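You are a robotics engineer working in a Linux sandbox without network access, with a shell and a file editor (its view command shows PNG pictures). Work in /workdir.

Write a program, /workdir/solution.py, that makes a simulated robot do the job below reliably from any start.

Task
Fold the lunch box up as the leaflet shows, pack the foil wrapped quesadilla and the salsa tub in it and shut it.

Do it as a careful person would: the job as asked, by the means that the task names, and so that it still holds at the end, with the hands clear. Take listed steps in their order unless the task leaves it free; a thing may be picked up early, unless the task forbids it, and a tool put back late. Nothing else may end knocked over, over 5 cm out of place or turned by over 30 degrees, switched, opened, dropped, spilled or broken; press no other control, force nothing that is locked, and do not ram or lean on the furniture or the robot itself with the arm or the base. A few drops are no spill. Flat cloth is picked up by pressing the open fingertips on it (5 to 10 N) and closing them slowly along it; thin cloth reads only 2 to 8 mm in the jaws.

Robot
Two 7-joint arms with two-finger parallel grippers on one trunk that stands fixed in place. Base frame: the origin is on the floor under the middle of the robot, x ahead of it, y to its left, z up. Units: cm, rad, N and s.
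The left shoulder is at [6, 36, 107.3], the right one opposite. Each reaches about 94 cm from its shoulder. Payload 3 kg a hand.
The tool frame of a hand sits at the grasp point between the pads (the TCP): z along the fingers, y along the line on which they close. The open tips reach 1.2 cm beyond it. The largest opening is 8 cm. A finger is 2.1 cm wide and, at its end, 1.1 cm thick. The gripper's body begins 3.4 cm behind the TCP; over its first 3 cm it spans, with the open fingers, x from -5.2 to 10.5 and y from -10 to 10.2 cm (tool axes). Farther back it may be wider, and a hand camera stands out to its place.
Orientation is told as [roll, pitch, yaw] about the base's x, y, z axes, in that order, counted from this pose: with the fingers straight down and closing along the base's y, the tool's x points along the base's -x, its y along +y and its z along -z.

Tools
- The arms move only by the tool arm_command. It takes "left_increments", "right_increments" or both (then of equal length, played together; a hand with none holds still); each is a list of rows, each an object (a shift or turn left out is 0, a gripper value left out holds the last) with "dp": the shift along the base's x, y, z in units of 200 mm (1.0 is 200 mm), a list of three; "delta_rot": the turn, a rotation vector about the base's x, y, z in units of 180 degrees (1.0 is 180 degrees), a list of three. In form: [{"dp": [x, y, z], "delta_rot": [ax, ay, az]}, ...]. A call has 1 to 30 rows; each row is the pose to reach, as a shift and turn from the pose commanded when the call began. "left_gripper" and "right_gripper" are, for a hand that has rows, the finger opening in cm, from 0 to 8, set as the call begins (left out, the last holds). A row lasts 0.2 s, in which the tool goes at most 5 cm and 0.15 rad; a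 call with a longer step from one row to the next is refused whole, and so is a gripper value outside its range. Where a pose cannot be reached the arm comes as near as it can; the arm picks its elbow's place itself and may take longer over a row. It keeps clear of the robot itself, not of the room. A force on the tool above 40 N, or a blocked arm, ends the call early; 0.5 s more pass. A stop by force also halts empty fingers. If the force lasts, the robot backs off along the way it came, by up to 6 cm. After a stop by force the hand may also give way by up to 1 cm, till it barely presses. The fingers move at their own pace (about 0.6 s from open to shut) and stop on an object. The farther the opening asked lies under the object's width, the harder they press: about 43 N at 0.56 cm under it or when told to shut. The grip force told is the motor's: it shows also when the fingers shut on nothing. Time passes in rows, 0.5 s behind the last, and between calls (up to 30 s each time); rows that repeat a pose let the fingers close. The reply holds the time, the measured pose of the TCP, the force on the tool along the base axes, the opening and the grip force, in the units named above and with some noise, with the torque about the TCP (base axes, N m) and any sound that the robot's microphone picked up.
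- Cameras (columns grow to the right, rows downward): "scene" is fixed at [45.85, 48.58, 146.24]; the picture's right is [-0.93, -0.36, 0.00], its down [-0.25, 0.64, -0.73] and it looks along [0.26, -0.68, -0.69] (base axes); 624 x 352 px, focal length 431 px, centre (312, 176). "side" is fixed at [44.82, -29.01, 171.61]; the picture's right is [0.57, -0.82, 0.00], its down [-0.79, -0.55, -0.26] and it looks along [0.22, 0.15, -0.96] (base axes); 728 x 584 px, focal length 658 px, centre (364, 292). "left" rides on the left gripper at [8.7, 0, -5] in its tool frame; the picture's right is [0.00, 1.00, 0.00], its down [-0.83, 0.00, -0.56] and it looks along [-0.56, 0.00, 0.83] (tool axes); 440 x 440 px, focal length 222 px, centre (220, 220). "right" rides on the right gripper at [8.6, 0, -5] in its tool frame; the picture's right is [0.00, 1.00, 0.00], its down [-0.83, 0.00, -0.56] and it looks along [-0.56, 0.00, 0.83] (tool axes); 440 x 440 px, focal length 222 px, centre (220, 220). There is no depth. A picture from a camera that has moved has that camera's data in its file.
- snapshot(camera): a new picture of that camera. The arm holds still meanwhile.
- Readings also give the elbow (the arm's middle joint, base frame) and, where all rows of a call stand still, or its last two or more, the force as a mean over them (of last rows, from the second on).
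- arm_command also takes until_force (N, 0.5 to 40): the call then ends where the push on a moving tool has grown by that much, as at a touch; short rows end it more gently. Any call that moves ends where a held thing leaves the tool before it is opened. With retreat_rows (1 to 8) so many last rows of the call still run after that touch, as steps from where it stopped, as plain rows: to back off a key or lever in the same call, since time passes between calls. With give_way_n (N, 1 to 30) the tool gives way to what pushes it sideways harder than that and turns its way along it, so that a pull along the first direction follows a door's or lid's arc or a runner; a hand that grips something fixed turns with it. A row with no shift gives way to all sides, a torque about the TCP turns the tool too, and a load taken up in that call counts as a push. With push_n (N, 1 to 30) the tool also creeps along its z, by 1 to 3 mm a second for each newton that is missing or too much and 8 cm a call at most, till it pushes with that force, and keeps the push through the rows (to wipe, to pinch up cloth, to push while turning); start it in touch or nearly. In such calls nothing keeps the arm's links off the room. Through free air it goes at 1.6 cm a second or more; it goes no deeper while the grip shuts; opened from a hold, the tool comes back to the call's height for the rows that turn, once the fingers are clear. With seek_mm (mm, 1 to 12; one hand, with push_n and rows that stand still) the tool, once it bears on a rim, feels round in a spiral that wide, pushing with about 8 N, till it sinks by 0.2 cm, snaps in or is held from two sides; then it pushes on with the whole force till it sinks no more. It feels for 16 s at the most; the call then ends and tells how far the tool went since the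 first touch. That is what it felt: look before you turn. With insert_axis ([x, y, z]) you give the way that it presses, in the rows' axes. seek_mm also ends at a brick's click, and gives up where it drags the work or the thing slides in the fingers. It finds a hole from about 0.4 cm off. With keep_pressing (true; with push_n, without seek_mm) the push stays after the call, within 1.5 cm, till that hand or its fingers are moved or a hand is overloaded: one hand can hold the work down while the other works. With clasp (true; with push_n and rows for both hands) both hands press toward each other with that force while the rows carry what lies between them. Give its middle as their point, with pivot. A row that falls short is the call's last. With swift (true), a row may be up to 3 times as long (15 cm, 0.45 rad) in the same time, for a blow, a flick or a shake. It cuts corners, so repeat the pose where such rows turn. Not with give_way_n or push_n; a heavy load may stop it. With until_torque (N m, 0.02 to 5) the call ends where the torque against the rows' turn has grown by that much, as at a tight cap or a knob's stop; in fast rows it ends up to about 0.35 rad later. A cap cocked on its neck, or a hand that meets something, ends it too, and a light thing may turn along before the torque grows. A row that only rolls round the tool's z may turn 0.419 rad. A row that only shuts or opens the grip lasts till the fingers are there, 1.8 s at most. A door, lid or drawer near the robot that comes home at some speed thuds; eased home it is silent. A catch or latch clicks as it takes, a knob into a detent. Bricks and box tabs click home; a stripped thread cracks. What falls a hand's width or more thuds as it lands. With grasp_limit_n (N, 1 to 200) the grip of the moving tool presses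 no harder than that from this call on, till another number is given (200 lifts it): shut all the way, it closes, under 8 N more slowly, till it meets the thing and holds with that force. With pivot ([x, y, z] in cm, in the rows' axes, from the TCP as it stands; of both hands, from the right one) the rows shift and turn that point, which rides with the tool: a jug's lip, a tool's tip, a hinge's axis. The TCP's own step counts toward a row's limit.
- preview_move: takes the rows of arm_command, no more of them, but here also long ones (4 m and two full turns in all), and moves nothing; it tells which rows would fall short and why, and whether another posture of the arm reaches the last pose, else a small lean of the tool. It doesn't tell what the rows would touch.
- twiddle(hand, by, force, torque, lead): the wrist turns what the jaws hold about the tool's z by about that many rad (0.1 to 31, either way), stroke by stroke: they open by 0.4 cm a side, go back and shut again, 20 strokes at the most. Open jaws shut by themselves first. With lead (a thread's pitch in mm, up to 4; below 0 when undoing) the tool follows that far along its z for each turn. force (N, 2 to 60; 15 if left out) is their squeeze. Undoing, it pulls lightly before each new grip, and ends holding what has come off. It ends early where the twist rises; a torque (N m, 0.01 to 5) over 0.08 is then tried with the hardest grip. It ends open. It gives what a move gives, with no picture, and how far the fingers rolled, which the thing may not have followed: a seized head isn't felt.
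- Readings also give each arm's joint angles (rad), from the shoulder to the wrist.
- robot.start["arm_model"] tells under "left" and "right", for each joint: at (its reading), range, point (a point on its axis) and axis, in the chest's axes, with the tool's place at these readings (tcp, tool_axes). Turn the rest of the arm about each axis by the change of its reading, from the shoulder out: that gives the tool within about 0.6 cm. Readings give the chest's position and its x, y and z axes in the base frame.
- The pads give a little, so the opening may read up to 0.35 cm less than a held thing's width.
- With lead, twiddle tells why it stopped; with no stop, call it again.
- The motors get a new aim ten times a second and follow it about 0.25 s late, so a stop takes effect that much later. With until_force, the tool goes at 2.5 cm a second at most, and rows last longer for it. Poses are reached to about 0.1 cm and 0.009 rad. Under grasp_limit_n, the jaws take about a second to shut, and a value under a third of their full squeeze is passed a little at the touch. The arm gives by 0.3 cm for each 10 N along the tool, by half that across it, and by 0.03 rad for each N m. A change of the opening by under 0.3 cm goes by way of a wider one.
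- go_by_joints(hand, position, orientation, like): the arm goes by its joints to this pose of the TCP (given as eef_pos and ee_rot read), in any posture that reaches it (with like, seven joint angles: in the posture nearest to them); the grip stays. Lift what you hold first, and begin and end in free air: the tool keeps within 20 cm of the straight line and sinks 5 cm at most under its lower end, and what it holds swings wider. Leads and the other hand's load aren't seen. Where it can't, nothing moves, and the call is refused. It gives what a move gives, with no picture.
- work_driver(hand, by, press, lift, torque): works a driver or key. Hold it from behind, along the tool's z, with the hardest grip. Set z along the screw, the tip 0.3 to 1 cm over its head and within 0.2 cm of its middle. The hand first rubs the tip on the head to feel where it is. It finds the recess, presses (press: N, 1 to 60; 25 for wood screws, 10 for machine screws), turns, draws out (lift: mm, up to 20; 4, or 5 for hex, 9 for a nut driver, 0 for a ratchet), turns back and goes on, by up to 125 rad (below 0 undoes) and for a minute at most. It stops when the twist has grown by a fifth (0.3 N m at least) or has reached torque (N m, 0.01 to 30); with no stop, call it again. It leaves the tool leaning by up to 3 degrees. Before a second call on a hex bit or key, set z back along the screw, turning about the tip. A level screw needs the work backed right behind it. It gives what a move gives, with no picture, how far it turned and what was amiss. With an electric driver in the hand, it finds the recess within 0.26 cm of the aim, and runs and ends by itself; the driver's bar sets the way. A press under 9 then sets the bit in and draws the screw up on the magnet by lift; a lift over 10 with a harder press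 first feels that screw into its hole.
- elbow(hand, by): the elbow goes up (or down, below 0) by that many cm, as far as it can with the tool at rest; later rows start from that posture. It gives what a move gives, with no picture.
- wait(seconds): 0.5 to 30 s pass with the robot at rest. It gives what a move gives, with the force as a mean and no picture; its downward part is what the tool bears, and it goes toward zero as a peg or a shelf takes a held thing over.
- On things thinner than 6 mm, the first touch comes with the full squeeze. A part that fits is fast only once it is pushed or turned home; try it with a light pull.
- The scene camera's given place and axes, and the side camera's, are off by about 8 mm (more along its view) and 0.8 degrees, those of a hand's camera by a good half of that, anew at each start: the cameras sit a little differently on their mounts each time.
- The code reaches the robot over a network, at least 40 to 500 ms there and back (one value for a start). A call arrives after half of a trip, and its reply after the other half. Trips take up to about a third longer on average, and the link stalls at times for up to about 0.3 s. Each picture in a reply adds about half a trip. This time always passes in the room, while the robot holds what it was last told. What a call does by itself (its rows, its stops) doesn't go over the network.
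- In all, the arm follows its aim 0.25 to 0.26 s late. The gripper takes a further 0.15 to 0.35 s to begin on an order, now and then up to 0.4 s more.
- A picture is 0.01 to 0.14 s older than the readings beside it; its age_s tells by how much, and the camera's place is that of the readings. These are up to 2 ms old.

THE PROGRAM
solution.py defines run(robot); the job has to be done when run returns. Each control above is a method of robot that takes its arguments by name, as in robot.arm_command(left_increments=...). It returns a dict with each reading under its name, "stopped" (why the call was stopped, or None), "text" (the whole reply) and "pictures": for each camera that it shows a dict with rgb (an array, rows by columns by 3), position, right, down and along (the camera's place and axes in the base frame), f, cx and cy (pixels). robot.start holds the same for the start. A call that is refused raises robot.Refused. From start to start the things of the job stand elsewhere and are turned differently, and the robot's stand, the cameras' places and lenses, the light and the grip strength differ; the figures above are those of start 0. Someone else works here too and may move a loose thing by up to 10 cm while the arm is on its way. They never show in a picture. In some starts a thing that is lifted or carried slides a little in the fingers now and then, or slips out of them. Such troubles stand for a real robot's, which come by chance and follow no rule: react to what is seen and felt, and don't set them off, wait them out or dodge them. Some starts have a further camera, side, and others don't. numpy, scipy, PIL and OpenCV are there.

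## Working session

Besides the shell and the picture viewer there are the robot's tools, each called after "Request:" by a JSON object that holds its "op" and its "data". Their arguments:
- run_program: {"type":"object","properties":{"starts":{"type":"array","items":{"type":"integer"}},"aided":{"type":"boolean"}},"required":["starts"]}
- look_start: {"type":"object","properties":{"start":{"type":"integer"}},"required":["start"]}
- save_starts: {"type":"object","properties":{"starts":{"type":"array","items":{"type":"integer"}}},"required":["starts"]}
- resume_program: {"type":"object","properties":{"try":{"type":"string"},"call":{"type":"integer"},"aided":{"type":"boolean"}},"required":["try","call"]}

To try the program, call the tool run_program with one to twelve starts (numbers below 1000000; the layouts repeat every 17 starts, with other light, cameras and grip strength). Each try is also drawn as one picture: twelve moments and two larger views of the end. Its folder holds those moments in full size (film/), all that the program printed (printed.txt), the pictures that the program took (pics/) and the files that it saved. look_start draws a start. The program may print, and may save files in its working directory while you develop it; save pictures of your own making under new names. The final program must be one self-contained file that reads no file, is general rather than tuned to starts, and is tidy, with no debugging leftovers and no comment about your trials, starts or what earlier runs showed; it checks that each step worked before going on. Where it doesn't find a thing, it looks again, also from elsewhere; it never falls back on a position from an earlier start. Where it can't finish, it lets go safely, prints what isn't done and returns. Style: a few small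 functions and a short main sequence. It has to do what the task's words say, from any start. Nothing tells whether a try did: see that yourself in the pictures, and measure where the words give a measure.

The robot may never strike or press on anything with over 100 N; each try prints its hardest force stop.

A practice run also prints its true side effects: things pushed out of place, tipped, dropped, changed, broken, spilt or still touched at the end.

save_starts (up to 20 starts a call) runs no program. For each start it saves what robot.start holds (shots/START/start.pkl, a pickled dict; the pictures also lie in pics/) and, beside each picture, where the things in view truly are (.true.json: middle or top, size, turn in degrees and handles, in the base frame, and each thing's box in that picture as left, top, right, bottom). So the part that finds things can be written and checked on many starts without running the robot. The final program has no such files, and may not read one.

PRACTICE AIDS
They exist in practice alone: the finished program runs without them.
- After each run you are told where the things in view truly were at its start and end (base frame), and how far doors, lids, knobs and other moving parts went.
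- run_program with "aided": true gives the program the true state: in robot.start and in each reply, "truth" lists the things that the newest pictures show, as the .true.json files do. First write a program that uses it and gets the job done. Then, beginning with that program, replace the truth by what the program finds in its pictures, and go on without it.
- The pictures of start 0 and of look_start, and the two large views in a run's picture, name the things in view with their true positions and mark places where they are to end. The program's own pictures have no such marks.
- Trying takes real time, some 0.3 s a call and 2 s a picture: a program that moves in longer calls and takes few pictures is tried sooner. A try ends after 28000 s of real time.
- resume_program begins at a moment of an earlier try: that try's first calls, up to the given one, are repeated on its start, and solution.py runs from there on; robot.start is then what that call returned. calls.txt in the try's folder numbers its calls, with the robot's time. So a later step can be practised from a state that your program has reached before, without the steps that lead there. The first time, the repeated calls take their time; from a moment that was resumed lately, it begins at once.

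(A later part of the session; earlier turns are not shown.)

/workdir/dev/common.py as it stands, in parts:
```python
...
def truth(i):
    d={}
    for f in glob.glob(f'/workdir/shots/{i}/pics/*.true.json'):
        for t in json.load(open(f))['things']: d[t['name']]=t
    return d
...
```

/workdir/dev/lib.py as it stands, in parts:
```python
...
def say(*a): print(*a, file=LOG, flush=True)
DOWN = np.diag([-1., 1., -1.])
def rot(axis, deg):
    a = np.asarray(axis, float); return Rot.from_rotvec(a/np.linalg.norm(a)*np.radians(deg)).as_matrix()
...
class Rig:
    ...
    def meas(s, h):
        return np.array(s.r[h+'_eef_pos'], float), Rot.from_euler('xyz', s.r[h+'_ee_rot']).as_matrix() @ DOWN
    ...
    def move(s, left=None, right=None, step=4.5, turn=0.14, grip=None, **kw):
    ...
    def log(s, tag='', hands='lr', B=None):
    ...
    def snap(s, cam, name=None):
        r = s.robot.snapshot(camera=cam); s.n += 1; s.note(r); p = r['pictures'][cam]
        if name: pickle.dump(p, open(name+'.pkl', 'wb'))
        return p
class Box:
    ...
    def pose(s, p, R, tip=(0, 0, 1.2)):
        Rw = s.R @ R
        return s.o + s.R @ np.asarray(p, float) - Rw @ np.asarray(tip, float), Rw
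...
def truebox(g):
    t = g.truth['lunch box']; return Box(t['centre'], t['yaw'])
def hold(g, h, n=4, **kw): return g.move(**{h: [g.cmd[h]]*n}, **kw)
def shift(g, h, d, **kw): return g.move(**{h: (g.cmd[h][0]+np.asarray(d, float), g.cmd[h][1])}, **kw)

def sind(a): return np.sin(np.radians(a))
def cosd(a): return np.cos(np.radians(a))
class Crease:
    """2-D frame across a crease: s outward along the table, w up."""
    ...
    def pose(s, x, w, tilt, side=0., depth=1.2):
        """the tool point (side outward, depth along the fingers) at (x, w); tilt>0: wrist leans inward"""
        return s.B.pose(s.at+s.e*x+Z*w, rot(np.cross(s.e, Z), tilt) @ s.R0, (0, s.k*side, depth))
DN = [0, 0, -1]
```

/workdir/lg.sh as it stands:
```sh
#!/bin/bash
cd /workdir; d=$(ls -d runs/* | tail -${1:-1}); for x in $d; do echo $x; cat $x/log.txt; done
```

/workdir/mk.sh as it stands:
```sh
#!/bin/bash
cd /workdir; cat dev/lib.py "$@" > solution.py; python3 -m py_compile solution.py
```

View /workdir/start0/pics/000_scene.png

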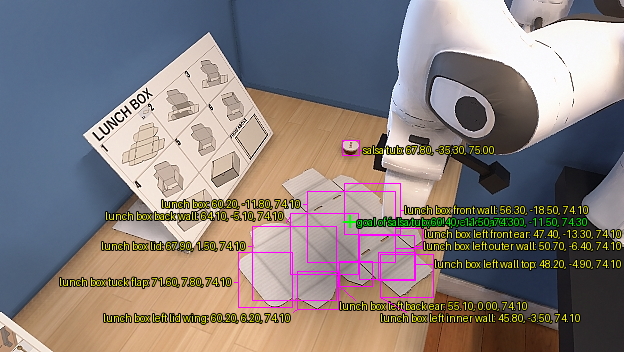

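View /workdir/start0/pics/000_side.png

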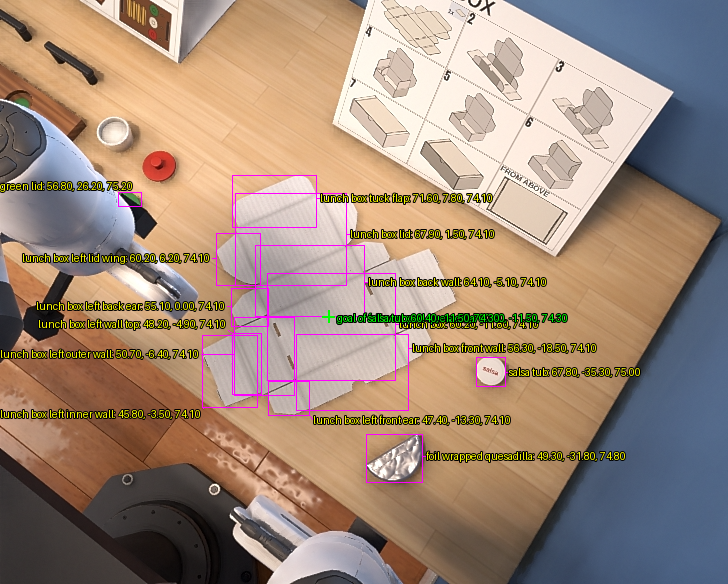

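```bash
cd /workdir; python3 - <<'E'
import sys; sys.path.insert(0,'dev')
from common import *
for i in range(17):
    t=truth(i); 
    t={x['name']:x for x in t} if isinstance(t,list) else t
    f=lambda n: np.round(t[n]['centre'][:2],0) if n in t else None
    b=t.get('lunch box')
    print(i, f('lunch box'), round(b['yaw']), 'ques',f('foil wrapped quesadilla'),'tub',f('salsa tub'), [ (n,np.round(x['centre'],0).tolist(), round(x.get('yaw',0))) for n,x in t.items() if 'leaf' in n])
E
cat dev/common.py; sed -n 1,200p dev/model.py
```

```text
0 [ 60. -12.] -30 ques [ 49. -32.] tub [ 68. -35.] []
1 [ 59. -10.] -133 ques [ 66. -37.] tub [ 51. -36.] []
2 [47. -7.] -146 ques [ 38. -27.] tub [ 52. -43.] []
3 [ 56. -10.] -32 ques [ 48. -27.] tub [ 55. -38.] []
4 [ 53. -12.] -100 ques [ 70. -38.] tub [ 61. -31.] []
5 [50. -6.] -100 ques [ 53. -38.] tub [ 72. -26.] []
6 [43. -1.] -84 ques [ 42. -31.] tub [ 52. -25.] []
7 [ 38. -20.] -79 ques [ 52. -40.] tub [ 36. -52.] [('lunch box leaflet', [75.0, -2.0, 87.0], -74)]
8 [ 50. -15.] -134 ques [ 42. -40.] tub [ 47. -58.] []
9 [46. -5.] 165 ques [ 49. -40.] tub [ 40. -37.] [('lunch box leaflet', [82.0, -6.0, 87.0], -85)]
10 [ 54. -22.] -13 ques [ 49. -44.] tub [ 39. -34.] []
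11 [54. -9.] -123 ques [ 51. -39.] tub [ 49. -55.] []
12 [49. -1.] -123 ques [ 49. -42.] tub [ 52. -23.] [('lunch box leaflet', [81.0, -3.0, 87.0], -76)]
13 [ 66. -20.] 32 ques [ 52. -45.] tub [ 61. -43.] []
14 [47. -7.] -74 ques [ 41. -38.] tub [ 51. -33.] []
15 [ 61. -16.] 15 ques [ 46. -40.] tub [ 57. -42.] []
16 [43. -3.] -134 ques [ 44. -36.] tub [ 51. -50.] [('lunch box leaflet', [79.0, -10.0, 87.0], -92)]
import pickle,json,glob,numpy as np,cv2
from PIL import Image
def load(i): return pickle.load(open(f'/workdir/shots/{i}/start.pkl','rb'))
def truth(i):
    d={}
    for f in glob.glob(f'/workdir/shots/{i}/pics/*.true.json'):
        for t in json.load(open(f))['things']: d[t['name']]=t
    return d
def proj(p,P):
    d=np.asarray(P,float)-p['position']
    z=d@p['along']
    return np.stack([p['cx']+p['f']*(d@p['right'])/z,p['cy']+p['f']*(d@p['down'])/z],-1)
def ortho(p,x0,x1,y0,y1,s,z=74.0):
    # image: up = +x, left = +y
    xs=np.arange(x1,x0,-1/s); ys=np.arange(y1,y0,-1/s)
    X,Y=np.meshgrid(xs,ys,indexing='ij')
    uv=proj(p,np.stack([X,Y,np.full_like(X,z)],-1)).astype(np.float32)
    return cv2.remap(p['rgb'],uv[...,0]-.5,uv[...,1]-.5,cv2.INTER_LINEAR)
import numpy as np, cv2, itertools
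from scipy.spatial import ConvexHull
from scipy.spatial.transform import Rotation as Rot
np.set_printoptions(precision=2, suppress=True, linewidth=200)
DOWN = np.diag([-1., 1., -1.]); X, Y, Z = np.eye(3)
def rot(axis, deg):
    a = np.asarray(axis, float); return Rot.from_rotvec(a/np.linalg.norm(a)*np.radians(deg)).as_matrix()
def hand(cam, lean=0., roll=0.): return rot(Z, cam+180) @ rot(Y, lean) @ rot(X, roll) @ DOWN
class Hull:
    def __init__(s, name, P, raw=None):
        s.name = name
        if raw: s.V, s.E, s.S, s.edges = raw; return
        P = np.asarray(P, float); h = ConvexHull(P); s.V = P
        s.E = np.unique(h.equations.round(5), axis=0)
        ed = {}
        for t, eq in zip(h.simplices, h.equations):
            for a, b in itertools.combinations(sorted(t), 2): ed.setdefault((a, b), []).append(eq[:3])
        s.edges = [k for k, n in ed.items() if n[0] @ n[1] < 0.9999]
        s.S = np.vstack([np.linspace(P[a], P[b], int(np.linalg.norm(P[a]-P[b])/0.25)+2) for a, b in s.edges])
    def at(s, p, R):
        n = s.E[:, :3] @ R.T
        return Hull(s.name, None, (s.V @ R.T+p, np.c_[n, s.E[:, 3]-n @ p], s.S @ R.T+p, s.edges))
    def sd(s, P): return (P @ s.E[:, :3].T+s.E[:, 3]).max(1)
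def dist(a, b):
    if (np.maximum(a.V.min(0)-b.V.max(0), b.V.min(0)-a.V.max(0))).max() > 4: return 4.
    return min(a.sd(b.S).min(), b.sd(a.S).min())
def cub(x, y, z): return list(itertools.product(x, y, z))
def cyl(r, z0, z1, n=12): return [(r*np.cos(a), r*np.sin(a), z) for a in np.arange(n)*2*np.pi/n for z in (z0, z1)]
FING = [Hull('f+' if k > 0 else 'f-', cub((-1., 1.), (0, k*1.1), (1.2,))+cub((-1.05, 1.05), (0, k*2.5), (-2.2, -3.4))) for k in (1, -1)]
cam = np.array(cub((-1.3, 1.3), (-1.4, 1.4), (-2.8, 0))) @ rot(Y, -34).T+[8.7, 0, -5]
BODY = [Hull('body', cub((-2, 2), (-9.6, 9.6), (-3.4,))+cub((-2.2, 2.2), (-10.2, 10.2), (-4.5, -10.9))+cub((-3.1, 3.1), (-2, 2), (-9.5, -11))),
        Hull('bbox', cub((-5.2, -2.8), (-1.8, 1.8), (-4.3, -8.2))), Hull('cam', cam),
        Hull('stalk', cub((3,), (-.5, .5), (-9, -10))+cub((9,), (-.5, .5), (-6.7, -7.7))), Hull('l7', cyl(4.5, -11, -27))]
def hand_hulls(p, R, gap=0):
    return [FING[0].at(p+R[:, 1]*gap/2, R), FING[1].at(p-R[:, 1]*gap/2, R)]+[h.at(p, R) for h in BODY]
def at_tip(q, R, T=(0, 0, 1.2), gap=0): return hand_hulls(np.asarray(q, float)-R @ np.asarray(T, float), R, gap)
def slab(name, poly): return Hull(name, [(u, v, w) for u, v in poly for w in (0, .3)])
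def rect(u0, u1, v0, v1): return [(u0, v0), (u1, v0), (u1, v1), (u0, v1)]
HZ = 0.15
PAN = {'floor': (None, None, None, rect(-8.2, 8.2, -5.15, 5.15)),
       'FW': ('floor', (0, -5.27), -X, rect(-7.9, 7.9, -10.2, -5.4)), 'BW': ('floor', (0, 5.27), X, rect(-7.9, 7.9, 5.4, 10.2)),
       'LID': ('BW', (0, 10.31), X, rect(-7.1, 7.1, 10.45, 20.35)),
       'TF': ('LID', (0, 20.48), X, [(-6.7, 20.6), (6.7, 20.6), (6.7, 23), (6, 24.3), (4.6, 24.95), (-4.6, 24.95), (-6, 24.3), (-6.7, 23)])}
for S, k in (('L', -1), ('R', 1)):
    m = lambda P: [(k*u, v) for u, v in P]; ax = -k*Y
    ear = [(8.15, 5.55), (12.5, 5.55), (12.87, 5.95), (12.87, 8.55), (10.4, 10.05), (8.15, 10.2)]
    PAN[S+'OW'] = ('floor', (k*8.33, 0), ax, m(rect(8.45, 13.3, -5.4, 5.4)))
    PAN[S+'WT'] = (S+'OW', (k*13.42, 0), ax, m(rect(13.45, 14.1, -5.05, 5.05)))
    PAN[S+'IW'] = (S+'WT', (k*14.12, 0), ax, m([(14.25, -5.05), (19.06, -4.7), (19.06, 4.7), (14.25, 5.05)]))
    PAN[S+'FE'] = ('FW', (k*8., 0), ax, m([(u, -v) for u, v in ear])); PAN[S+'BE'] = ('BW', (k*8., 0), ax, m(ear))
    PAN[S+'LW'] = ('LID', (k*7.2, 0), ax, m([(7.35, 10.6), (8.6, 11), (10, 12.7), (11.35, 15), (11.35, 18.5), (7.35, 19.8)]))
SL = {n: slab(n, p[3]) for n, p in PAN.items()}
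def frames(ang):
    F = {}
    for n, (par, piv, ax, _) in PAN.items():
        if par is None: F[n] = (np.zeros(3), np.eye(3)); continue
        c = np.array([*piv, HZ]); R = rot(ax, ang.get(n, 0)); p0, R0 = F[par]
        F[n] = (p0+R0 @ (c-R @ c), R0 @ R)
    return F
def card(**ang): return [SL[n].at(*f) for n, f in frames(ang).items()]
def on(n, u, v, w=0., **ang):
    p, R = frames(ang)[n]; return p+R @ np.array([u, v, w])
def clear(A, B, lim=0.6, skip=()):
    return {f'{a.name}/{b.name}': round(float(d), 2) for a in A for b in B if a.name != b.name+'x' and (a.name, b.name) not in skip and (d := dist(a, b)) < lim}
def low(A, lim=0.6): return {h.name: round(float(h.V[:, 2].min()), 2) for h in A if h.V[:, 2].min() < lim}
def draw(groups, name='/tmp/m.png', views=((0, 0), (90, 0), (0, 90)), s=11, c=(0, 2, 8), size=480):
    ims = []
    for az, el in views:
        Rv = (rot(Z, az) @ rot(X, -el)).T; im = np.full((size, size, 3), 255, np.uint8)
        pr = lambda P: np.stack([size/2+s*((P-c) @ Rv.T)[..., 0], size/2-s*((P-c) @ Rv.T)[..., 2]], -1).round().astype(int)
        for G, col in zip(groups, [(0, 0, 0), (0, 0, 220), (220, 0, 0), (0, 150, 0)]):
            for h in G:
                q = pr(h.V)
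                for a, b in h.edges: cv2.line(im, tuple(map(int, q[a])), tuple(map(int, q[b])), col, 1, cv2.LINE_AA)
        ims.append(im)
    if name: cv2.imwrite(name, np.hstack(ims))
    return np.hstack(ims)
```

```bash
cd /workdir; cat > dev/e5.py <<'E'
def crack(g, h, C, r, top=28, N=12, P=22):
    """press with the inner finger, pinch the edge, roll"""
    x0 = r+0.5; t0 = -2.
    g.move(**{h: C.pose(x0, 3, t0, 4)}, grip=8)
    g.move(**{h: C.pose(x0, 0.4, t0, 4)}, step=1.5); g.log('above', h[0], B=C.B)
    hold(g, h, 6, push_n=12); g.log('pressed', h[0], B=C.B)
    hold(g, h, 7, grip=0, grasp_limit_n=N, push_n=P); g.log('pinched', h[0], B=C.B)
    gap = g.r[h+'_finger_gap']; d = gap-r
    p, R = g.cmd[h]; q = p+R @ np.array([0, -C.k*(gap/2+1.1), 1.2]); ax = C.B.R @ np.cross(C.e, Z)
    path = []
    for f in np.linspace(0, top, 20):
        gp = d*cosd(f)+np.sqrt(r*r-min(r*0.8, (d+1.1)*sind(f))**2)
        R1 = rot(ax, f) @ R; path.append((q-R1 @ np.array([0, -C.k*(gp/2+1.1), 1.2]), R1))
    g.move(**{h: path}, push_n=P, insert_axis=DN); g.log('rolled', h[0], B=C.B)
def run(robot):
    g = Rig(robot); B = truebox(g)
    g.move(left=(np.array([45, 25, 100.]), DOWN))
    C = Crease(B, (3, -5.27), (0, -1), 0); h='right'
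    g.move(right=C.pose(5, 15, 0, 4), grip=8)
    crack(g, h, C, 4.93)
    g.snap('scene')
    p, R = g.cmd[h]; g.move(right=[(p, R)]*3+[(p+Z*3, R)], grip=8); g.log('released', 'r', B=B)
    B = truebox(g); C = Crease(B, (3, -5.27), (0, -1), 0)
    a = g.truth['lunch box front wall']['now']
    g.move(right=[C.pose(5.5, 4, -10, 2.5), C.pose(5.5, 0.75, -24, 2.5)], grip=5)
    g.move(right=C.pose(4.3, 0.75, -24, 2.5)); g.log('under', 'r', B=B)
    hold(g, h, 6, grip=0, grasp_limit_n=60); g.log('gripped', 'r', B=B)
    g.snap('scene')
E
./mk.sh dev/e5.py
```

```text
(no output)
```

Request:
{"op": "run_program", "data": {"starts": [14], "aided": true}}

```text
start 14: the program ran to its end; ended at 31 s after 13 calls; force stops 2, the hardest at 40 N; side effects: none; picture: runs/017_start14/film.png
truly, at the start (base frame, cm): lunch box middle [46.8, -7.0, 74.1], turned -74.0 degrees; foil wrapped quesadilla middle [40.9, -37.6, 74.8], turned -6.0 degrees; lunch box inside top [47.2, -6.9, 74.3], turned -74.0 degrees; salsa tub middle [51.3, -33.1, 75.0], turned -116.0 degrees; lunch box left wall top middle [43.0, 6.3, 74.1], turned to 0.0 degrees (shut 90.0, open 0.0); lunch box left outer wall middle [43.8, 3.5, 74.1], turned to -0.0 degrees (shut 90.0, open 0.0); lunch box left inner wall middle [42.2, 9.0, 74.1], turned to 0.0 degrees (shut 90.0, open 0.0); lunch box left front ear middle [36.6, 0.8, 74.1], turned to -0.0 degrees (shut 90.0, open 0.0); lunch box right inner wall middle [51.4, -22.9, 74.1], turned to 0.0 degrees (shut 90.0, open 0.0); lunch box left back ear middle [51.3, 5.0, 74.1], turned to 0.0 degrees (shut 90.0, open 0.0); lunch box right wall top middle [50.7, -20.2, 74.1], turned to 0.0 degrees (shut 90.0, open 0.0);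 lunch box right front ear middle [42.3, -19.0, 74.1], turned to -0.0 degrees (shut 90.0, open 0.0); lunch box front wall middle [39.4, -9.1, 74.1], turned to 0.0 degrees (shut 90.0, open 0.0); green lid middle [41.8, 21.2, 75.2], turned 90.0 degrees; lunch box right outer wall middle [49.9, -17.4, 74.1], turned to -0.0 degrees (shut 90.0, open 0.0); lunch box back wall middle [54.3, -4.8, 74.1], turned to -0.0 degrees (shut 90.0, open 0.0)
truly, at the end (base frame, cm): lunch box middle [48.7, -6.3, 74.2], turned -74.0 degrees; foil wrapped quesadilla middle [40.9, -37.6, 74.8], turned -6.0 degrees; lunch box inside top [49.1, -6.1, 74.3], turned -74.0 degrees; salsa tub middle [51.3, -33.1, 75.0], turned -116.0 degrees; lunch box front wall middle [41.2, -8.4, 74.2], turned to -0.0 degrees (shut 90.0, open 0.0); lunch box right front ear middle [44.2, -18.3, 74.2], turned to 0.3 degrees (shut 90.0, open 0.0); lunch box right outer wall middle [51.7, -16.7, 74.2], turned to 0.2 degrees (shut 90.0, open 0.0); lunch box left front ear middle [38.5, 1.4, 74.2], turned to 0.5 degrees (shut 90.0, open 0.0); lunch box right wall top middle [52.6, -19.5, 74.2], turned to 0.0 degrees (shut 90.0, open 0.0); lunch box right inner wall middle [53.3, -22.2, 74.2], turned to -0.0 degrees (shut 90.0, open 0.0); lunch box left outer wall middle [45.6, 4.2, 74.2], turned to 0.3 degrees (shut 90.0, open 0.0); lunch box back wall middle [56.2, -4.1, 74.2], turned to -0.0 degrees (shut 90.0, open 0.0); lunch box right back ear middle [58.9, -14.0, 74.2], turned to 0.0 degrees (shut 90.0, open 0.0); lunch box left wall top middle [44.8, 7.0, 74.2], turned to -0.0 degrees (shut 90.0, open 0.0); lunch box left back ear middle [53.2, 5.7, 74.2], turned to 0.2 degrees (shut 90.0, open 0.0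); lunch box left inner wall middle [44.0, 9.7, 74.2], turned to -0.0 degrees (shut 90.0, open 0.0)
truly, parts that move: lunch box left wall top turns from 90 (shut) to 0 (open) degrees: 0 at the start, 0 to 0 on the way, -0 at the end; lunch box left outer wall turns from 90 (shut) to 0 (open) degrees: -0 at the start, -0 to 0.4 on the way, 0.3 at the end; lunch box left inner wall turns from 90 (shut) to 0 (open) degrees: 0 at the start, 0 to 0 on the way, -0 at the end; lunch box left front ear turns from 90 (shut) to 0 (open) degrees: -0 at the start, -0 to 0.5 on the way, 0.5 at the end; lunch box right inner wall turns from 90 (shut) to 0 (open) degrees: 0 at the start, 0 to 0 on the way, -0 at the end; lunch box left back ear turns from 90 (shut) to 0 (open) degrees: 0 at the start, 0 to 0.2 on the way, 0.2 at the end; lunch box right wall top turns from 90 (shut) to 0 (open) degrees: 0 at the start, 0 to 0 on the way, 0 at the end; lunch box right front ear turns from 90 (shut) to 0 (open) degrees: -0 at the start, -0 to 0.3 on the way, 0.3 at the end
```

```bash
cd /workdir; ./lg.sh
```

```text
runs/017_start14
[4] above: r[3.08 -6.74 1.77] F[-0.1 -0.1 -0.1] g8.00 |  @46.8,-7.0,-74
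[5] pressed: r[3.10 -6.71 1.36] F[2.7 -3.6 12.0] g8.00 |  @46.8,-7.0,-74
   STOP stopped in row 4 (right hand): the force on the tool passed its limit at 40
[6] pinched: r[2.93 -6.79 1.39] F[-0.6 -0.0 -0.4] g5.24 |  @48.0,-6.6,-74
[7] rolled: r[2.95 -5.66 2.61] F[0.2 -7.3 24.8] g5.02 |  @48.1,-6.5,-74
   STOP stopped in row 1 (right hand): the force on the tool passed its limit at 40
[9] released: r[2.87 -5.51 3.29] F[0.8 1.2 3.0] g7.39 | FW=1 @48.7,-6.3,-74
[11] under: r[2.92 -7.83 2.74] F[0.4 0.2 0.8] g5.05 e[-0.08 -0.05 -0.12] 0.6d |  @48.7,-6.3,-74
[12] gripped: r[2.92 -7.83 2.74] F[0.7 -0.6 -0.3] g0.00 e[-0.08 -0.05 -0.12] 0.6d |  @48.7,-6.3,-74
```

```bash
cd /workdir; cat > dev/e5.py <<'E'
def info(g, h, C):
    p, R = g.meas(h); e = C.B.R @ C.e
    say('     tilt %.2f' % np.degrees(np.arcsin(R[:, 2] @ e)), 'torque', np.array(g.r[h+'_wrist_torque']) @ np.cross(e, Z), 'gf', g.r[h+'_grasp_force'])
def crack(g, h, C, r, top=28, N=8, P=20):
    """press with the inner finger, pinch the edge, roll"""
    g.move(**{h: C.pose(r+0.7, 3, -4, 4)}, grip=8)
    g.move(**{h: [C.pose(r+0.7, 0.2, -4, 4), C.pose(r-0.3, 0.2, -4, 4)]}, step=0.7); g.log('touched', h[0], B=C.B); info(g, h, C)
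    g.move(**{h: [C.pose(r-0.3, 0.2, -0.6, 4)]*8}, push_n=P); g.log('pressed', h[0], B=C.B); info(g, h, C)
    hold(g, h, 7, grip=0, grasp_limit_n=N); g.log('pinched', h[0], B=C.B); info(g, h, C)
    gap = g.r[h+'_finger_gap']; d = gap-r
    p, R = g.cmd[h]; q = p+R @ np.array([0, -C.k*(gap/2+1.1), 1.2]); ax = C.B.R @ np.cross(C.e, Z)
    path = []
    for f in np.linspace(0, top, 20):
        gp = d*cosd(f)+np.sqrt(r*r-min(r*0.8, (d+1.1)*sind(f))**2)
        R1 = rot(ax, f) @ R; path.append((q-C.B.R @ C.e*0.8*np.sqrt(f/top)-R1 @ np.array([0, -C.k*(gp/2+1.1), 1.2]), R1))
    g.move(**{h: path}, push_n=P, insert_axis=DN); g.log('rolled', h[0], B=C.B); info(g, h, C)
def run(robot):
    g = Rig(robot); B = truebox(g)
    g.move(left=(np.array([45, 25, 100.]), DOWN))
    C = Crease(B, (3, -5.27), (0, -1), 0); h='right'
    g.move(right=C.pose(5, 15, 0, 4), grip=8)
    crack(g, h, C, 4.93)
    g.snap('scene')
    p, R = g.cmd[h]; g.move(right=(p+Z*0.8, R), grip=8); g.log('released', 'r', B=B)
    shift(g, h, Z*3)
    B = truebox(g); C = Crease(B, (3, -5.27), (0, -1), 0)
    a = g.truth['lunch box front wall']['now']
    g.move(right=[C.pose(5.5, 4, -10, 2.5), C.pose(5.5, 0.75, -24, 2.5)], grip=5)
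    g.move(right=C.pose(4.3, 0.75, -24, 2.5)); g.log('under', 'r', B=B)
    hold(g, h, 6, grip=0, grasp_limit_n=60); g.log('gripped', 'r', B=B)
    g.snap('scene')
E
./mk.sh dev/e5.py
```

```text
(no output)
```

Request:
{"op": "run_program", "data": {"starts": [14], "aided": true}}

```text
start 14: the program ran to its end; ended at 26 s after 14 calls; force stops 1, the hardest at 40 N; side effects: none; picture: runs/018_start14/film.png
truly, at the start (base frame, cm): lunch box middle [46.8, -7.0, 74.1], turned -74.0 degrees; foil wrapped quesadilla middle [40.9, -37.6, 74.8], turned -6.0 degrees; lunch box inside top [47.2, -6.9, 74.3], turned -74.0 degrees; salsa tub middle [51.3, -33.1, 75.0], turned -116.0 degrees; lunch box left wall top middle [43.0, 6.3, 74.1], turned to 0.0 degrees (shut 90.0, open 0.0); lunch box left outer wall middle [43.8, 3.5, 74.1], turned to -0.0 degrees (shut 90.0, open 0.0); lunch box left inner wall middle [42.2, 9.0, 74.1], turned to 0.0 degrees (shut 90.0, open 0.0); lunch box left front ear middle [36.6, 0.8, 74.1], turned to -0.0 degrees (shut 90.0, open 0.0); lunch box right inner wall middle [51.4, -22.9, 74.1], turned to 0.0 degrees (shut 90.0, open 0.0); lunch box left back ear middle [51.3, 5.0, 74.1], turned to 0.0 degrees (shut 90.0, open 0.0); lunch box right wall top middle [50.7, -20.2, 74.1], turned to 0.0 degrees (shut 90.0, open 0.0); lunch box right front ear middle [42.3, -19.0, 74.1], turned to -0.0 degrees (shut 90.0, open 0.0); lunch box front wall middle [39.4, -9.1, 74.1], turned to 0.0 degrees (shut 90.0, open 0.0); green lid middle [41.8, 21.2, 75.2], turned 90.0 degrees; lunch box right outer wall middle [49.9, -17.4, 74.1], turned to -0.0 degrees (shut 90.0, open 0.0); lunch box back wall middle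 [54.3, -4.8, 74.1], turned to -0.0 degrees (shut 90.0, open 0.0)
truly, at the end (base frame, cm): lunch box middle [47.5, -6.8, 74.1], turned -74.0 degrees; foil wrapped quesadilla middle [40.9, -37.6, 74.8], turned -6.0 degrees; lunch box inside top [47.9, -6.7, 74.3], turned -74.0 degrees; salsa tub middle [51.3, -33.1, 75.0], turned -116.0 degrees; lunch box front wall middle [40.1, -9.0, 74.2], turned to 0.8 degrees (shut 90.0, open 0.0); lunch box right front ear middle [43.1, -18.8, 74.2], turned to 0.0 degrees (shut 90.0, open 0.0); lunch box right outer wall middle [50.6, -17.3, 74.2], turned to 0.1 degrees (shut 90.0, open 0.0); lunch box left front ear middle [37.3, 0.9, 74.2], turned to 0.0 degrees (shut 90.0, open 0.0); lunch box right wall top middle [51.4, -20.0, 74.2], turned to -0.0 degrees (shut 90.0, open 0.0); lunch box right inner wall middle [52.2, -22.7, 74.2], turned to -0.0 degrees (shut 90.0, open 0.0); lunch box left outer wall middle [44.4, 3.6, 74.2], turned to 0.0 degrees (shut 90.0, open 0.0); lunch box back wall middle [55.0, -4.6, 74.1], turned to -0.0 degrees (shut 90.0, open 0.0); lunch box right back ear middle [57.8, -14.5, 74.2], turned to 0.0 degrees (shut 90.0, open 0.0); lunch box left wall top middle [43.6, 6.4, 74.2], turned to -0.0 degrees (shut 90.0, open 0.0); lunch box left back ear middle [52.0, 5.2, 74.2], turned to 0.0 degrees (shut 90.0, open 0.0); lunch box left inner wall middle [42.8, 9.1, 74.2], turned to -0.0 degrees (shut 90.0, open 0.0)
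truly, parts that move: lunch box left wall top turns from 90 (shut) to 0 (open) degrees: 0 at the start, 0 to 0 on the way, -0 at the end; lunch box left outer wall turns from 90 (shut) to 0 (open) degrees: -0 at the start, -0 to -0 on the way, 0 at the end; lunch box left inner wall turns from 90 (shut) to 0 (open) degrees: 0 at the start, 0 to 0 on the way, -0 at the end; lunch box left front ear turns from 90 (shut) to 0 (open) degrees: -0 at the start, -0 to -0 on the way, 0 at the end; lunch box right inner wall turns from 90 (shut) to 0 (open) degrees: 0 at the start, 0 to 0 on the way, -0 at the end; lunch box left back ear turns from 90 (shut) to 0 (open) degrees: 0 at the start, 0 to 0 on the way, 0 at the end; lunch box right wall top turns from 90 (shut) to 0 (open) degrees: 0 at the start, 0 to 0 on the way, -0 at the end; lunch box right front ear turns from 90 (shut) to 0 (open) degrees: -0 at the start, -0 to -0 on the way, 0 at the end
```

```bash
cd /workdir; ./lg.sh
```

```text
runs/018_start14
[4] touched: r[2.97 -6.02 1.72] F[1.3 -0.1 0.6] g8.00 |  @47.2,-6.9,-74
     tilt -3.90 torque 0.019225233918766377 gf 0.0
[5] pressed: r[2.93 -5.84 1.34] F[1.1 -3.9 17.0] g7.97 |  @47.3,-6.8,-74
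     tilt -1.72 torque -0.3625924518868147 gf 0.0
[6] pinched: r[2.93 -5.82 1.34] F[0.6 -3.9 17.1] g7.93 |  @47.3,-6.8,-74
     tilt -1.60 torque -0.3996994234394743 gf 6.8
   STOP stopped in row 3 (right hand): the force on the tool passed its limit at 40
[7] rolled: r[2.96 -5.76 1.40] F[-1.3 0.4 2.0] g7.73 | FW=1 @47.5,-6.8,-74
     tilt -1.37 torque -0.0618449525877659 gf 0.0
[9] released: r[2.94 -5.85 2.05] F[-0.5 0.3 0.6] g7.74 e[-0.02 -0.09 -0.15] 0.2d | FW=1 @47.5,-6.8,-74
[12] under: r[2.95 -7.75 2.86] F[-0.2 0.2 -0.9] g4.97 | FW=1 @47.5,-6.8,-74
[13] gripped: r[2.97 -7.76 2.86] F[0.1 -0.5 0.8] g0.02 | FW=1 @47.5,-6.8,-74
```

```bash
cd /workdir; sed -i 's/g.move(\*\*{h: path}, push_n=P, insert_axis=DN); g.log/g.move(**{h: path}, push_n=3, insert_axis=DN); g.log/' dev/e5.py; ./mk.sh dev/e5.py; cat runs/018_start14/calls.txt | cut -c1-200
```

```text
1 1.7 s arm_command
2 5.1 s arm_command
3 6.5 s arm_command
4 8.3 s arm_command
5 10.6 s arm_command
6 17.5 s arm_command
7 18.7 s arm_command
8 18.9 s snapshot
9 19.8 s arm_command
10 20.7 s arm_command
11 22.5 s arm_command
12 23.4 s arm_command
13 25.9 s arm_command
14 26.0 s snapshot
```

Request:
{"op": "run_program", "data": {"starts": [14], "aided": true}}

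```text
start 14: the program ran to its end; ended at 31 s after 14 calls; force stops 0; side effects: none; picture: runs/019_start14/film.png
truly, at the start (base frame, cm): lunch box middle [46.8, -7.0, 74.1], turned -74.0 degrees; foil wrapped quesadilla middle [40.9, -37.6, 74.8], turned -6.0 degrees; lunch box inside top [47.2, -6.9, 74.3], turned -74.0 degrees; salsa tub middle [51.3, -33.1, 75.0], turned -116.0 degrees; lunch box left wall top middle [43.0, 6.3, 74.1], turned to 0.0 degrees (shut 90.0, open 0.0); lunch box left outer wall middle [43.8, 3.5, 74.1], turned to -0.0 degrees (shut 90.0, open 0.0); lunch box left inner wall middle [42.2, 9.0, 74.1], turned to 0.0 degrees (shut 90.0, open 0.0); lunch box left front ear middle [36.6, 0.8, 74.1], turned to -0.0 degrees (shut 90.0, open 0.0); lunch box right inner wall middle [51.4, -22.9, 74.1], turned to 0.0 degrees (shut 90.0, open 0.0); lunch box left back ear middle [51.3, 5.0, 74.1], turned to 0.0 degrees (shut 90.0, open 0.0); lunch box right wall top middle [50.7, -20.2, 74.1], turned to 0.0 degrees (shut 90.0, open 0.0); lunch box right front ear middle [42.3, -19.0, 74.1], turned to -0.0 degrees (shut 90.0, open 0.0); lunch box front wall middle [39.4, -9.1, 74.1], turned to 0.0 degrees (shut 90.0, open 0.0); green lid middle [41.8, 21.2, 75.2], turned 90.0 degrees; lunch box right outer wall middle [49.9, -17.4, 74.1], turned to -0.0 degrees (shut 90.0, open 0.0); lunch box back wall middle [54.3, -4.8, 74.1], turned to -0.0 degrees (shut 90.0, open 0.0)
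truly, at the end (base frame, cm): lunch box middle [47.8, -6.7, 74.1], turned -73.0 degrees; foil wrapped quesadilla middle [40.9, -37.6, 74.8], turned -6.0 degrees; lunch box inside top [48.1, -6.6, 74.3], turned -73.0 degrees; salsa tub middle [51.3, -33.1, 75.0], turned -116.0 degrees; lunch box front wall middle [40.3, -9.0, 74.2], turned to 0.8 degrees (shut 90.0, open 0.0); lunch box right front ear middle [43.4, -18.7, 74.2], turned to 0.0 degrees (shut 90.0, open 0.0); lunch box right outer wall middle [51.0, -17.1, 74.2], turned to 0.5 degrees (shut 90.0, open 0.0); lunch box left front ear middle [37.4, 0.9, 74.2], turned to 0.0 degrees (shut 90.0, open 0.0); lunch box right wall top middle [51.8, -19.9, 74.2], turned to 0.0 degrees (shut 90.0, open 0.0); lunch box right inner wall middle [52.6, -22.6, 74.2], turned to 0.0 degrees (shut 90.0, open 0.0); lunch box left outer wall middle [44.6, 3.7, 74.2], turned to 0.1 degrees (shut 90.0, open 0.0); lunch box back wall middle [55.2, -4.4, 74.2], turned to 0.0 degrees (shut 90.0, open 0.0); lunch box right back ear middle [58.1, -14.2, 74.2], turned to 0.0 degrees (shut 90.0, open 0.0); lunch box left wall top middle [43.7, 6.5, 74.2], turned to -0.0 degrees (shut 90.0, open 0.0); lunch box left back ear middle [52.1, 5.4, 74.2], turned to 0.1 degrees (shut 90.0, open 0.0); lunch box left inner wall middle [42.9, 9.2, 74.2], turned to -0.0 degrees (shut 90.0, open 0.0)
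truly, parts that move: lunch box left wall top turns from 90 (shut) to 0 (open) degrees: 0 at the start, 0 to 0 on the way, -0 at the end; lunch box left outer wall turns from 90 (shut) to 0 (open) degrees: -0 at the start, -0 to 0.1 on the way, 0.1 at the end; lunch box left inner wall turns from 90 (shut) to 0 (open) degrees: 0 at the start, 0 to 0 on the way, -0 at the end; lunch box left front ear turns from 90 (shut) to 0 (open) degrees: -0 at the start, -0 to -0 on the way, 0 at the end; lunch box right inner wall turns from 90 (shut) to 0 (open) degrees: 0 at the start, 0 to 0 on the way, 0 at the end; lunch box left back ear turns from 90 (shut) to 0 (open) degrees: 0 at the start, 0 to 0.1 on the way, 0.1 at the end; lunch box right wall top turns from 90 (shut) to 0 (open) degrees: 0 at the start, 0 to 0 on the way, 0 at the end; lunch box right front ear turns from 90 (shut) to 0 (open) degrees: -0 at the start, -0 to -0 on the way, 0 at the end
```

```bash
cd /workdir; ./lg.sh
```

```text
runs/019_start14
[4] touched: r[3.02 -6.02 1.75] F[-0.6 0.1 0.2] g8.00 |  @47.2,-6.9,-73
     tilt -3.78 torque -0.009612616959383188 gf 0.0
[5] pressed: r[2.95 -5.89 1.34] F[1.8 -6.8 19.9] g7.97 |  @47.3,-6.9,-73
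     tilt -1.60 torque -0.39418667632313426 gf 0.0
[6] pinched: r[2.95 -5.86 1.34] F[0.3 -5.7 18.5] g7.91 |  @47.3,-6.8,-73
     tilt -1.60 torque -0.46154437602724013 gf 8.8
[7] rolled: r[2.98 -3.69 2.49] F[-0.0 -0.5 -1.1] g1.87 | FW=1 @47.0,-6.9,-74
     tilt 27.33 torque 0.011025494232679968 gf 0.1
[9] released: r[2.93 -3.64 3.56] F[-1.2 -2.6 9.9] g7.87 e[-0.05 0.05 0.27] 0.8d | FW=1 @47.7,-6.7,-73
[12] under: r[2.95 -7.80 2.86] F[-0.7 0.3 -0.2] g5.12 | FW=1 @47.8,-6.7,-73
[13] gripped: r[2.94 -7.79 2.86] F[0.6 0.5 -0.3] g0.01 | FW=1 @47.8,-6.7,-73
```

```bash
cd /workdir; python3 - <<'E'
s=open('dev/e5.py').read()
s=s.replace("""    g.move(**{h: path}, push_n=3, insert_axis=DN); g.log('rolled', h[0], B=C.B); info(g, h, C)
""","""    for i in (0, 2, 5, 9, 14):
        g.move(**{h: path[i:{0:2,2:5,5:9,9:14,14:20}[i]]}); g.log('rolled', h[0], B=C.B); info(g, h, C)
""")
open('dev/e5.py','w').write(s)
E
./mk.sh dev/e5.py
```

```text
(no output)
```

Request:
{"op": "run_program", "data": {"starts": [14], "aided": true}}

```text
start 14: the program ran to its end; ended at 34 s after 18 calls; force stops 1, the hardest at 40 N; side effects: none; picture: runs/020_start14/film.png
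truly, at the start (base frame, cm): lunch box middle [46.8, -7.0, 74.1], turned -74.0 degrees; foil wrapped quesadilla middle [40.9, -37.6, 74.8], turned -6.0 degrees; lunch box inside top [47.2, -6.9, 74.3], turned -74.0 degrees; salsa tub middle [51.3, -33.1, 75.0], turned -116.0 degrees; lunch box left wall top middle [43.0, 6.3, 74.1], turned to 0.0 degrees (shut 90.0, open 0.0); lunch box left outer wall middle [43.8, 3.5, 74.1], turned to -0.0 degrees (shut 90.0, open 0.0); lunch box left inner wall middle [42.2, 9.0, 74.1], turned to 0.0 degrees (shut 90.0, open 0.0); lunch box left front ear middle [36.6, 0.8, 74.1], turned to -0.0 degrees (shut 90.0, open 0.0); lunch box right inner wall middle [51.4, -22.9, 74.1], turned to 0.0 degrees (shut 90.0, open 0.0); lunch box left back ear middle [51.3, 5.0, 74.1], turned to 0.0 degrees (shut 90.0, open 0.0); lunch box right wall top middle [50.7, -20.2, 74.1], turned to 0.0 degrees (shut 90.0, open 0.0); lunch box right front ear middle [42.3, -19.0, 74.1], turned to -0.0 degrees (shut 90.0, open 0.0); lunch box front wall middle [39.4, -9.1, 74.1], turned to 0.0 degrees (shut 90.0, open 0.0); green lid middle [41.8, 21.2, 75.2], turned 90.0 degrees; lunch box right outer wall middle [49.9, -17.4, 74.1], turned to -0.0 degrees (shut 90.0, open 0.0); lunch box back wall middle [54.3, -4.8, 74.1], turned to -0.0 degrees (shut 90.0, open 0.0)
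truly, at the end (base frame, cm): lunch box middle [48.2, -6.6, 74.2], turned -73.0 degrees; foil wrapped quesadilla middle [40.9, -37.6, 74.8], turned -6.0 degrees; lunch box inside top [48.5, -6.5, 74.3], turned -73.0 degrees; salsa tub middle [51.3, -33.1, 75.0], turned -116.0 degrees; lunch box front wall middle [40.7, -8.8, 74.2], turned to 0.5 degrees (shut 90.0, open 0.0); lunch box right front ear middle [43.8, -18.6, 74.2], turned to 0.0 degrees (shut 90.0, open 0.0); lunch box right outer wall middle [51.3, -17.0, 74.2], turned to 0.1 degrees (shut 90.0, open 0.0); lunch box right wall top middle [52.1, -19.8, 74.2], turned to -0.0 degrees (shut 90.0, open 0.0); lunch box left front ear middle [37.9, 1.0, 74.2], turned to 0.0 degrees (shut 90.0, open 0.0); lunch box right inner wall middle [52.9, -22.5, 74.2], turned to -0.0 degrees (shut 90.0, open 0.0); lunch box back wall middle [55.6, -4.3, 74.2], turned to -0.0 degrees (shut 90.0, open 0.0); lunch box left outer wall middle [45.0, 3.9, 74.2], turned to 0.0 degrees (shut 90.0, open 0.0); lunch box right back ear middle [58.5, -14.2, 74.2], turned to 0.0 degrees (shut 90.0, open 0.0); lunch box left wall top middle [44.2, 6.6, 74.2], turned to -0.0 degrees (shut 90.0, open 0.0); lunch box left back ear middle [52.5, 5.5, 74.2], turned to 0.0 degrees (shut 90.0, open 0.0); lunch box left inner wall middle [43.4, 9.3, 74.2], turned to -0.0 degrees (shut 90.0, open 0.0)
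truly, parts that move: lunch box left wall top turns from 90 (shut) to 0 (open) degrees: 0 at the start, 0 to 0 on the way, -0 at the end; lunch box left outer wall turns from 90 (shut) to 0 (open) degrees: -0 at the start, -0 to -0 on the way, 0 at the end; lunch box left inner wall turns from 90 (shut) to 0 (open) degrees: 0 at the start, 0 to 0 on the way, -0 at the end; lunch box left front ear turns from 90 (shut) to 0 (open) degrees: -0 at the start, -0 to -0 on the way, 0 at the end; lunch box right inner wall turns from 90 (shut) to 0 (open) degrees: 0 at the start, 0 to 0 on the way, -0 at the end; lunch box left back ear turns from 90 (shut) to 0 (open) degrees: 0 at the start, 0 to 0 on the way, 0 at the end; lunch box right wall top turns from 90 (shut) to 0 (open) degrees: 0 at the start, 0 to 0 on the way, -0 at the end; lunch box right front ear turns from 90 (shut) to 0 (open) degrees: -0 at the start, -0 to -0 on the way, 0 at the end
```

```bash
cd /workdir; ./lg.sh
```

```text
runs/020_start14
[4] touched: r[2.98 -6.04 1.69] F[0.5 0.2 0.2] g8.00 |  @47.2,-6.9,-74
     tilt -4.01 torque -0.05357583191325593 gf 0.1
[5] pressed: r[2.93 -5.86 1.34] F[1.5 -5.4 20.0] g7.95 |  @47.3,-6.8,-74
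     tilt -1.60 torque -0.44366263839334696 gf 0.1
[6] pinched: r[2.93 -5.84 1.34] F[1.3 -4.4 19.9] g7.92 |  @47.3,-6.8,-74
     tilt -1.60 torque -0.4024557969976443 gf 6.4
[7] rolled: r[2.93 -5.64 1.45] F[1.1 -7.0 16.9] g7.80 | FW=2 @47.5,-6.8,-73
     tilt -0.52 torque -0.6578965850579471 gf 5.4
   STOP stopped in row 2 (right hand): the force on the tool passed its limit at 40
[8] rolled: r[2.94 -5.56 1.50] F[0.9 -0.8 -0.1] g7.65 | FW=1 @47.8,-6.7,-73
     tilt -0.11 torque 0.004099869843043205 gf 0.1
[9] rolled: r[2.97 -4.94 2.39] F[0.5 -0.3 0.0] g7.65 | FW=1 @47.9,-6.7,-74
     tilt 10.49 torque -0.030181347163022777 gf 0.0
[10] rolled: r[2.95 -4.39 2.94] F[-0.8 0.8 1.5] g7.64 | FW=1 @47.9,-6.7,-73
     tilt 17.82 torque -0.12086415062893824 gf 0.1
[11] rolled: r[2.91 -3.64 3.56] F[0.4 0.3 2.3] g7.63 | FW=1 @48.1,-6.6,-73
     tilt 26.53 torque -0.10715166382651185 gf 0.0
[13] released: r[2.95 -3.55 4.29] F[0.3 -0.7 0.1] g7.98 | FW=1 @48.1,-6.6,-73
[16] under: r[3.12 -7.58 2.85] F[0.6 -0.3 0.5] g4.97 e[0.12 0.19 -0.01] 0.6d |  @48.2,-6.6,-73
[17] gripped: r[3.13 -7.59 2.86] F[-0.4 0.2 -0.3] g0.00 e[0.13 0.19 -0.00] 0.6d |  @48.2,-6.6,-73
```

```bash
cd /workdir; sed -i 's/C.e\*0.8\*np.sqrt/C.e*0.0*np.sqrt/; s/N=8, P=20/N=8, P=16/' dev/e5.py; ./mk.sh dev/e5.py
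```

```text
(no output)
```

Request:
{"op": "run_program", "data": {"starts": [14], "aided": true}}

```text
start 14: the program ran to its end; ended at 34 s after 18 calls; force stops 1, the hardest at 40 N; side effects: none; picture: runs/021_start14/film.png
truly, at the start (base frame, cm): lunch box middle [46.8, -7.0, 74.1], turned -74.0 degrees; foil wrapped quesadilla middle [40.9, -37.6, 74.8], turned -6.0 degrees; lunch box inside top [47.2, -6.9, 74.3], turned -74.0 degrees; salsa tub middle [51.3, -33.1, 75.0], turned -116.0 degrees; lunch box left wall top middle [43.0, 6.3, 74.1], turned to 0.0 degrees (shut 90.0, open 0.0); lunch box left outer wall middle [43.8, 3.5, 74.1], turned to -0.0 degrees (shut 90.0, open 0.0); lunch box left inner wall middle [42.2, 9.0, 74.1], turned to 0.0 degrees (shut 90.0, open 0.0); lunch box left front ear middle [36.6, 0.8, 74.1], turned to -0.0 degrees (shut 90.0, open 0.0); lunch box right inner wall middle [51.4, -22.9, 74.1], turned to 0.0 degrees (shut 90.0, open 0.0); lunch box left back ear middle [51.3, 5.0, 74.1], turned to 0.0 degrees (shut 90.0, open 0.0); lunch box right wall top middle [50.7, -20.2, 74.1], turned to 0.0 degrees (shut 90.0, open 0.0); lunch box right front ear middle [42.3, -19.0, 74.1], turned to -0.0 degrees (shut 90.0, open 0.0); lunch box front wall middle [39.4, -9.1, 74.1], turned to 0.0 degrees (shut 90.0, open 0.0); green lid middle [41.8, 21.2, 75.2], turned 90.0 degrees; lunch box right outer wall middle [49.9, -17.4, 74.1], turned to -0.0 degrees (shut 90.0, open 0.0); lunch box back wall middle [54.3, -4.8, 74.1], turned to -0.0 degrees (shut 90.0, open 0.0)
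truly, at the end (base frame, cm): lunch box middle [47.7, -6.7, 74.2], turned -73.0 degrees; foil wrapped quesadilla middle [40.9, -37.6, 74.8], turned -6.0 degrees; lunch box inside top [48.1, -6.6, 74.3], turned -73.0 degrees; salsa tub middle [51.3, -33.1, 75.0], turned -116.0 degrees; lunch box front wall middle [40.3, -8.9, 74.2], turned to 1.0 degrees (shut 90.0, open 0.0); lunch box right front ear middle [43.3, -18.8, 74.2], turned to 0.0 degrees (shut 90.0, open 0.0); lunch box right outer wall middle [50.8, -17.2, 74.2], turned to 0.1 degrees (shut 90.0, open 0.0); lunch box right wall top middle [51.6, -19.9, 74.2], turned to -0.0 degrees (shut 90.0, open 0.0); lunch box left front ear middle [37.4, 0.9, 74.2], turned to 0.0 degrees (shut 90.0, open 0.0); lunch box right inner wall middle [52.5, -22.7, 74.2], turned to -0.0 degrees (shut 90.0, open 0.0); lunch box back wall middle [55.2, -4.5, 74.2], turned to -0.0 degrees (shut 90.0, open 0.0); lunch box left outer wall middle [44.6, 3.7, 74.2], turned to 0.0 degrees (shut 90.0, open 0.0); lunch box right back ear middle [58.0, -14.4, 74.2], turned to 0.0 degrees (shut 90.0, open 0.0); lunch box left wall top middle [43.8, 6.5, 74.2], turned to -0.0 degrees (shut 90.0, open 0.0); lunch box left back ear middle [52.1, 5.3, 74.2], turned to 0.0 degrees (shut 90.0, open 0.0); lunch box left inner wall middle [43.0, 9.2, 74.2], turned to -0.0 degrees (shut 90.0, open 0.0)
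truly, parts that move: lunch box left wall top turns from 90 (shut) to 0 (open) degrees: 0 at the start, 0 to 0 on the way, -0 at the end; lunch box left outer wall turns from 90 (shut) to 0 (open) degrees: -0 at the start, -0 to -0 on the way, 0 at the end; lunch box left inner wall turns from 90 (shut) to 0 (open) degrees: 0 at the start, 0 to 0 on the way, -0 at the end; lunch box left front ear turns from 90 (shut) to 0 (open) degrees: -0 at the start, -0 to -0 on the way, 0 at the end; lunch box right inner wall turns from 90 (shut) to 0 (open) degrees: 0 at the start, 0 to 0 on the way, -0 at the end; lunch box left back ear turns from 90 (shut) to 0 (open) degrees: 0 at the start, 0 to 0 on the way, 0 at the end; lunch box right wall top turns from 90 (shut) to 0 (open) degrees: 0 at the start, 0 to 0 on the way, -0 at the end; lunch box right front ear turns from 90 (shut) to 0 (open) degrees: -0 at the start, -0 to -0 on the way, 0 at the end
```

```bash
cd /workdir; ./lg.sh
```

```text
runs/021_start14
[4] touched: r[2.97 -6.02 1.72] F[1.3 -0.1 0.6] g8.00 |  @47.2,-6.9,-74
     tilt -3.90 torque 0.019225233918766377 gf 0.0
[5] pressed: r[2.94 -5.87 1.35] F[0.7 -3.0 14.3] g7.97 |  @47.3,-6.8,-74
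     tilt -1.72 torque -0.3873304329219211 gf 0.0
[6] pinched: r[2.94 -5.87 1.35] F[0.4 -3.3 14.1] g7.87 |  @47.3,-6.8,-74
     tilt -1.72 torque -0.43821927226543056 gf 8.0
   STOP stopped in row 2 (right hand): the force on the tool passed its limit at 40
[7] rolled: r[2.93 -5.74 1.41] F[-0.3 0.5 0.4] g7.65 | FW=1 @47.5,-6.8,-74
     tilt -0.97 torque -0.013712486802426392 gf 0.0
[8] rolled: r[2.91 -5.82 1.91] F[-0.5 -0.3 -0.5] g7.65 | FW=1 @47.5,-6.8,-74
     tilt 4.41 torque 0.0014128772732967796 gf 0.0
[9] rolled: r[2.95 -5.62 2.41] F[0.6 -0.8 0.4] g7.65 e[0.01 -0.14 0.06] 0.4d | FW=1 @47.5,-6.8,-74
     tilt 10.09 torque -0.02473798103510636 gf 0.0
[10] rolled: r[2.92 -5.15 2.93] F[-0.7 0.9 0.7] g7.65 | FW=1 @47.6,-6.7,-74
     tilt 17.42 torque -0.020638111192063154 gf 0.1
[11] rolled: r[2.94 -4.50 3.57] F[-0.3 -0.7 2.8] g7.62 | FW=1 @47.7,-6.7,-73
     tilt 26.47 torque -0.05767570175629912 gf 0.1
[13] released: r[2.97 -4.42 4.27] F[-1.0 0.2 -0.3] g7.96 | FW=1 @47.7,-6.7,-73
[16] under: r[3.15 -7.65 2.95] F[-0.5 0.1 0.3] g5.15 e[0.15 0.13 0.09] 0.2d | FW=1 @47.7,-6.7,-73
[17] gripped: r[3.16 -7.64 2.95] F[1.1 -0.6 0.5] g0.01 e[0.16 0.14 0.09] 0.2d | FW=1 @47.7,-6.7,-73
```

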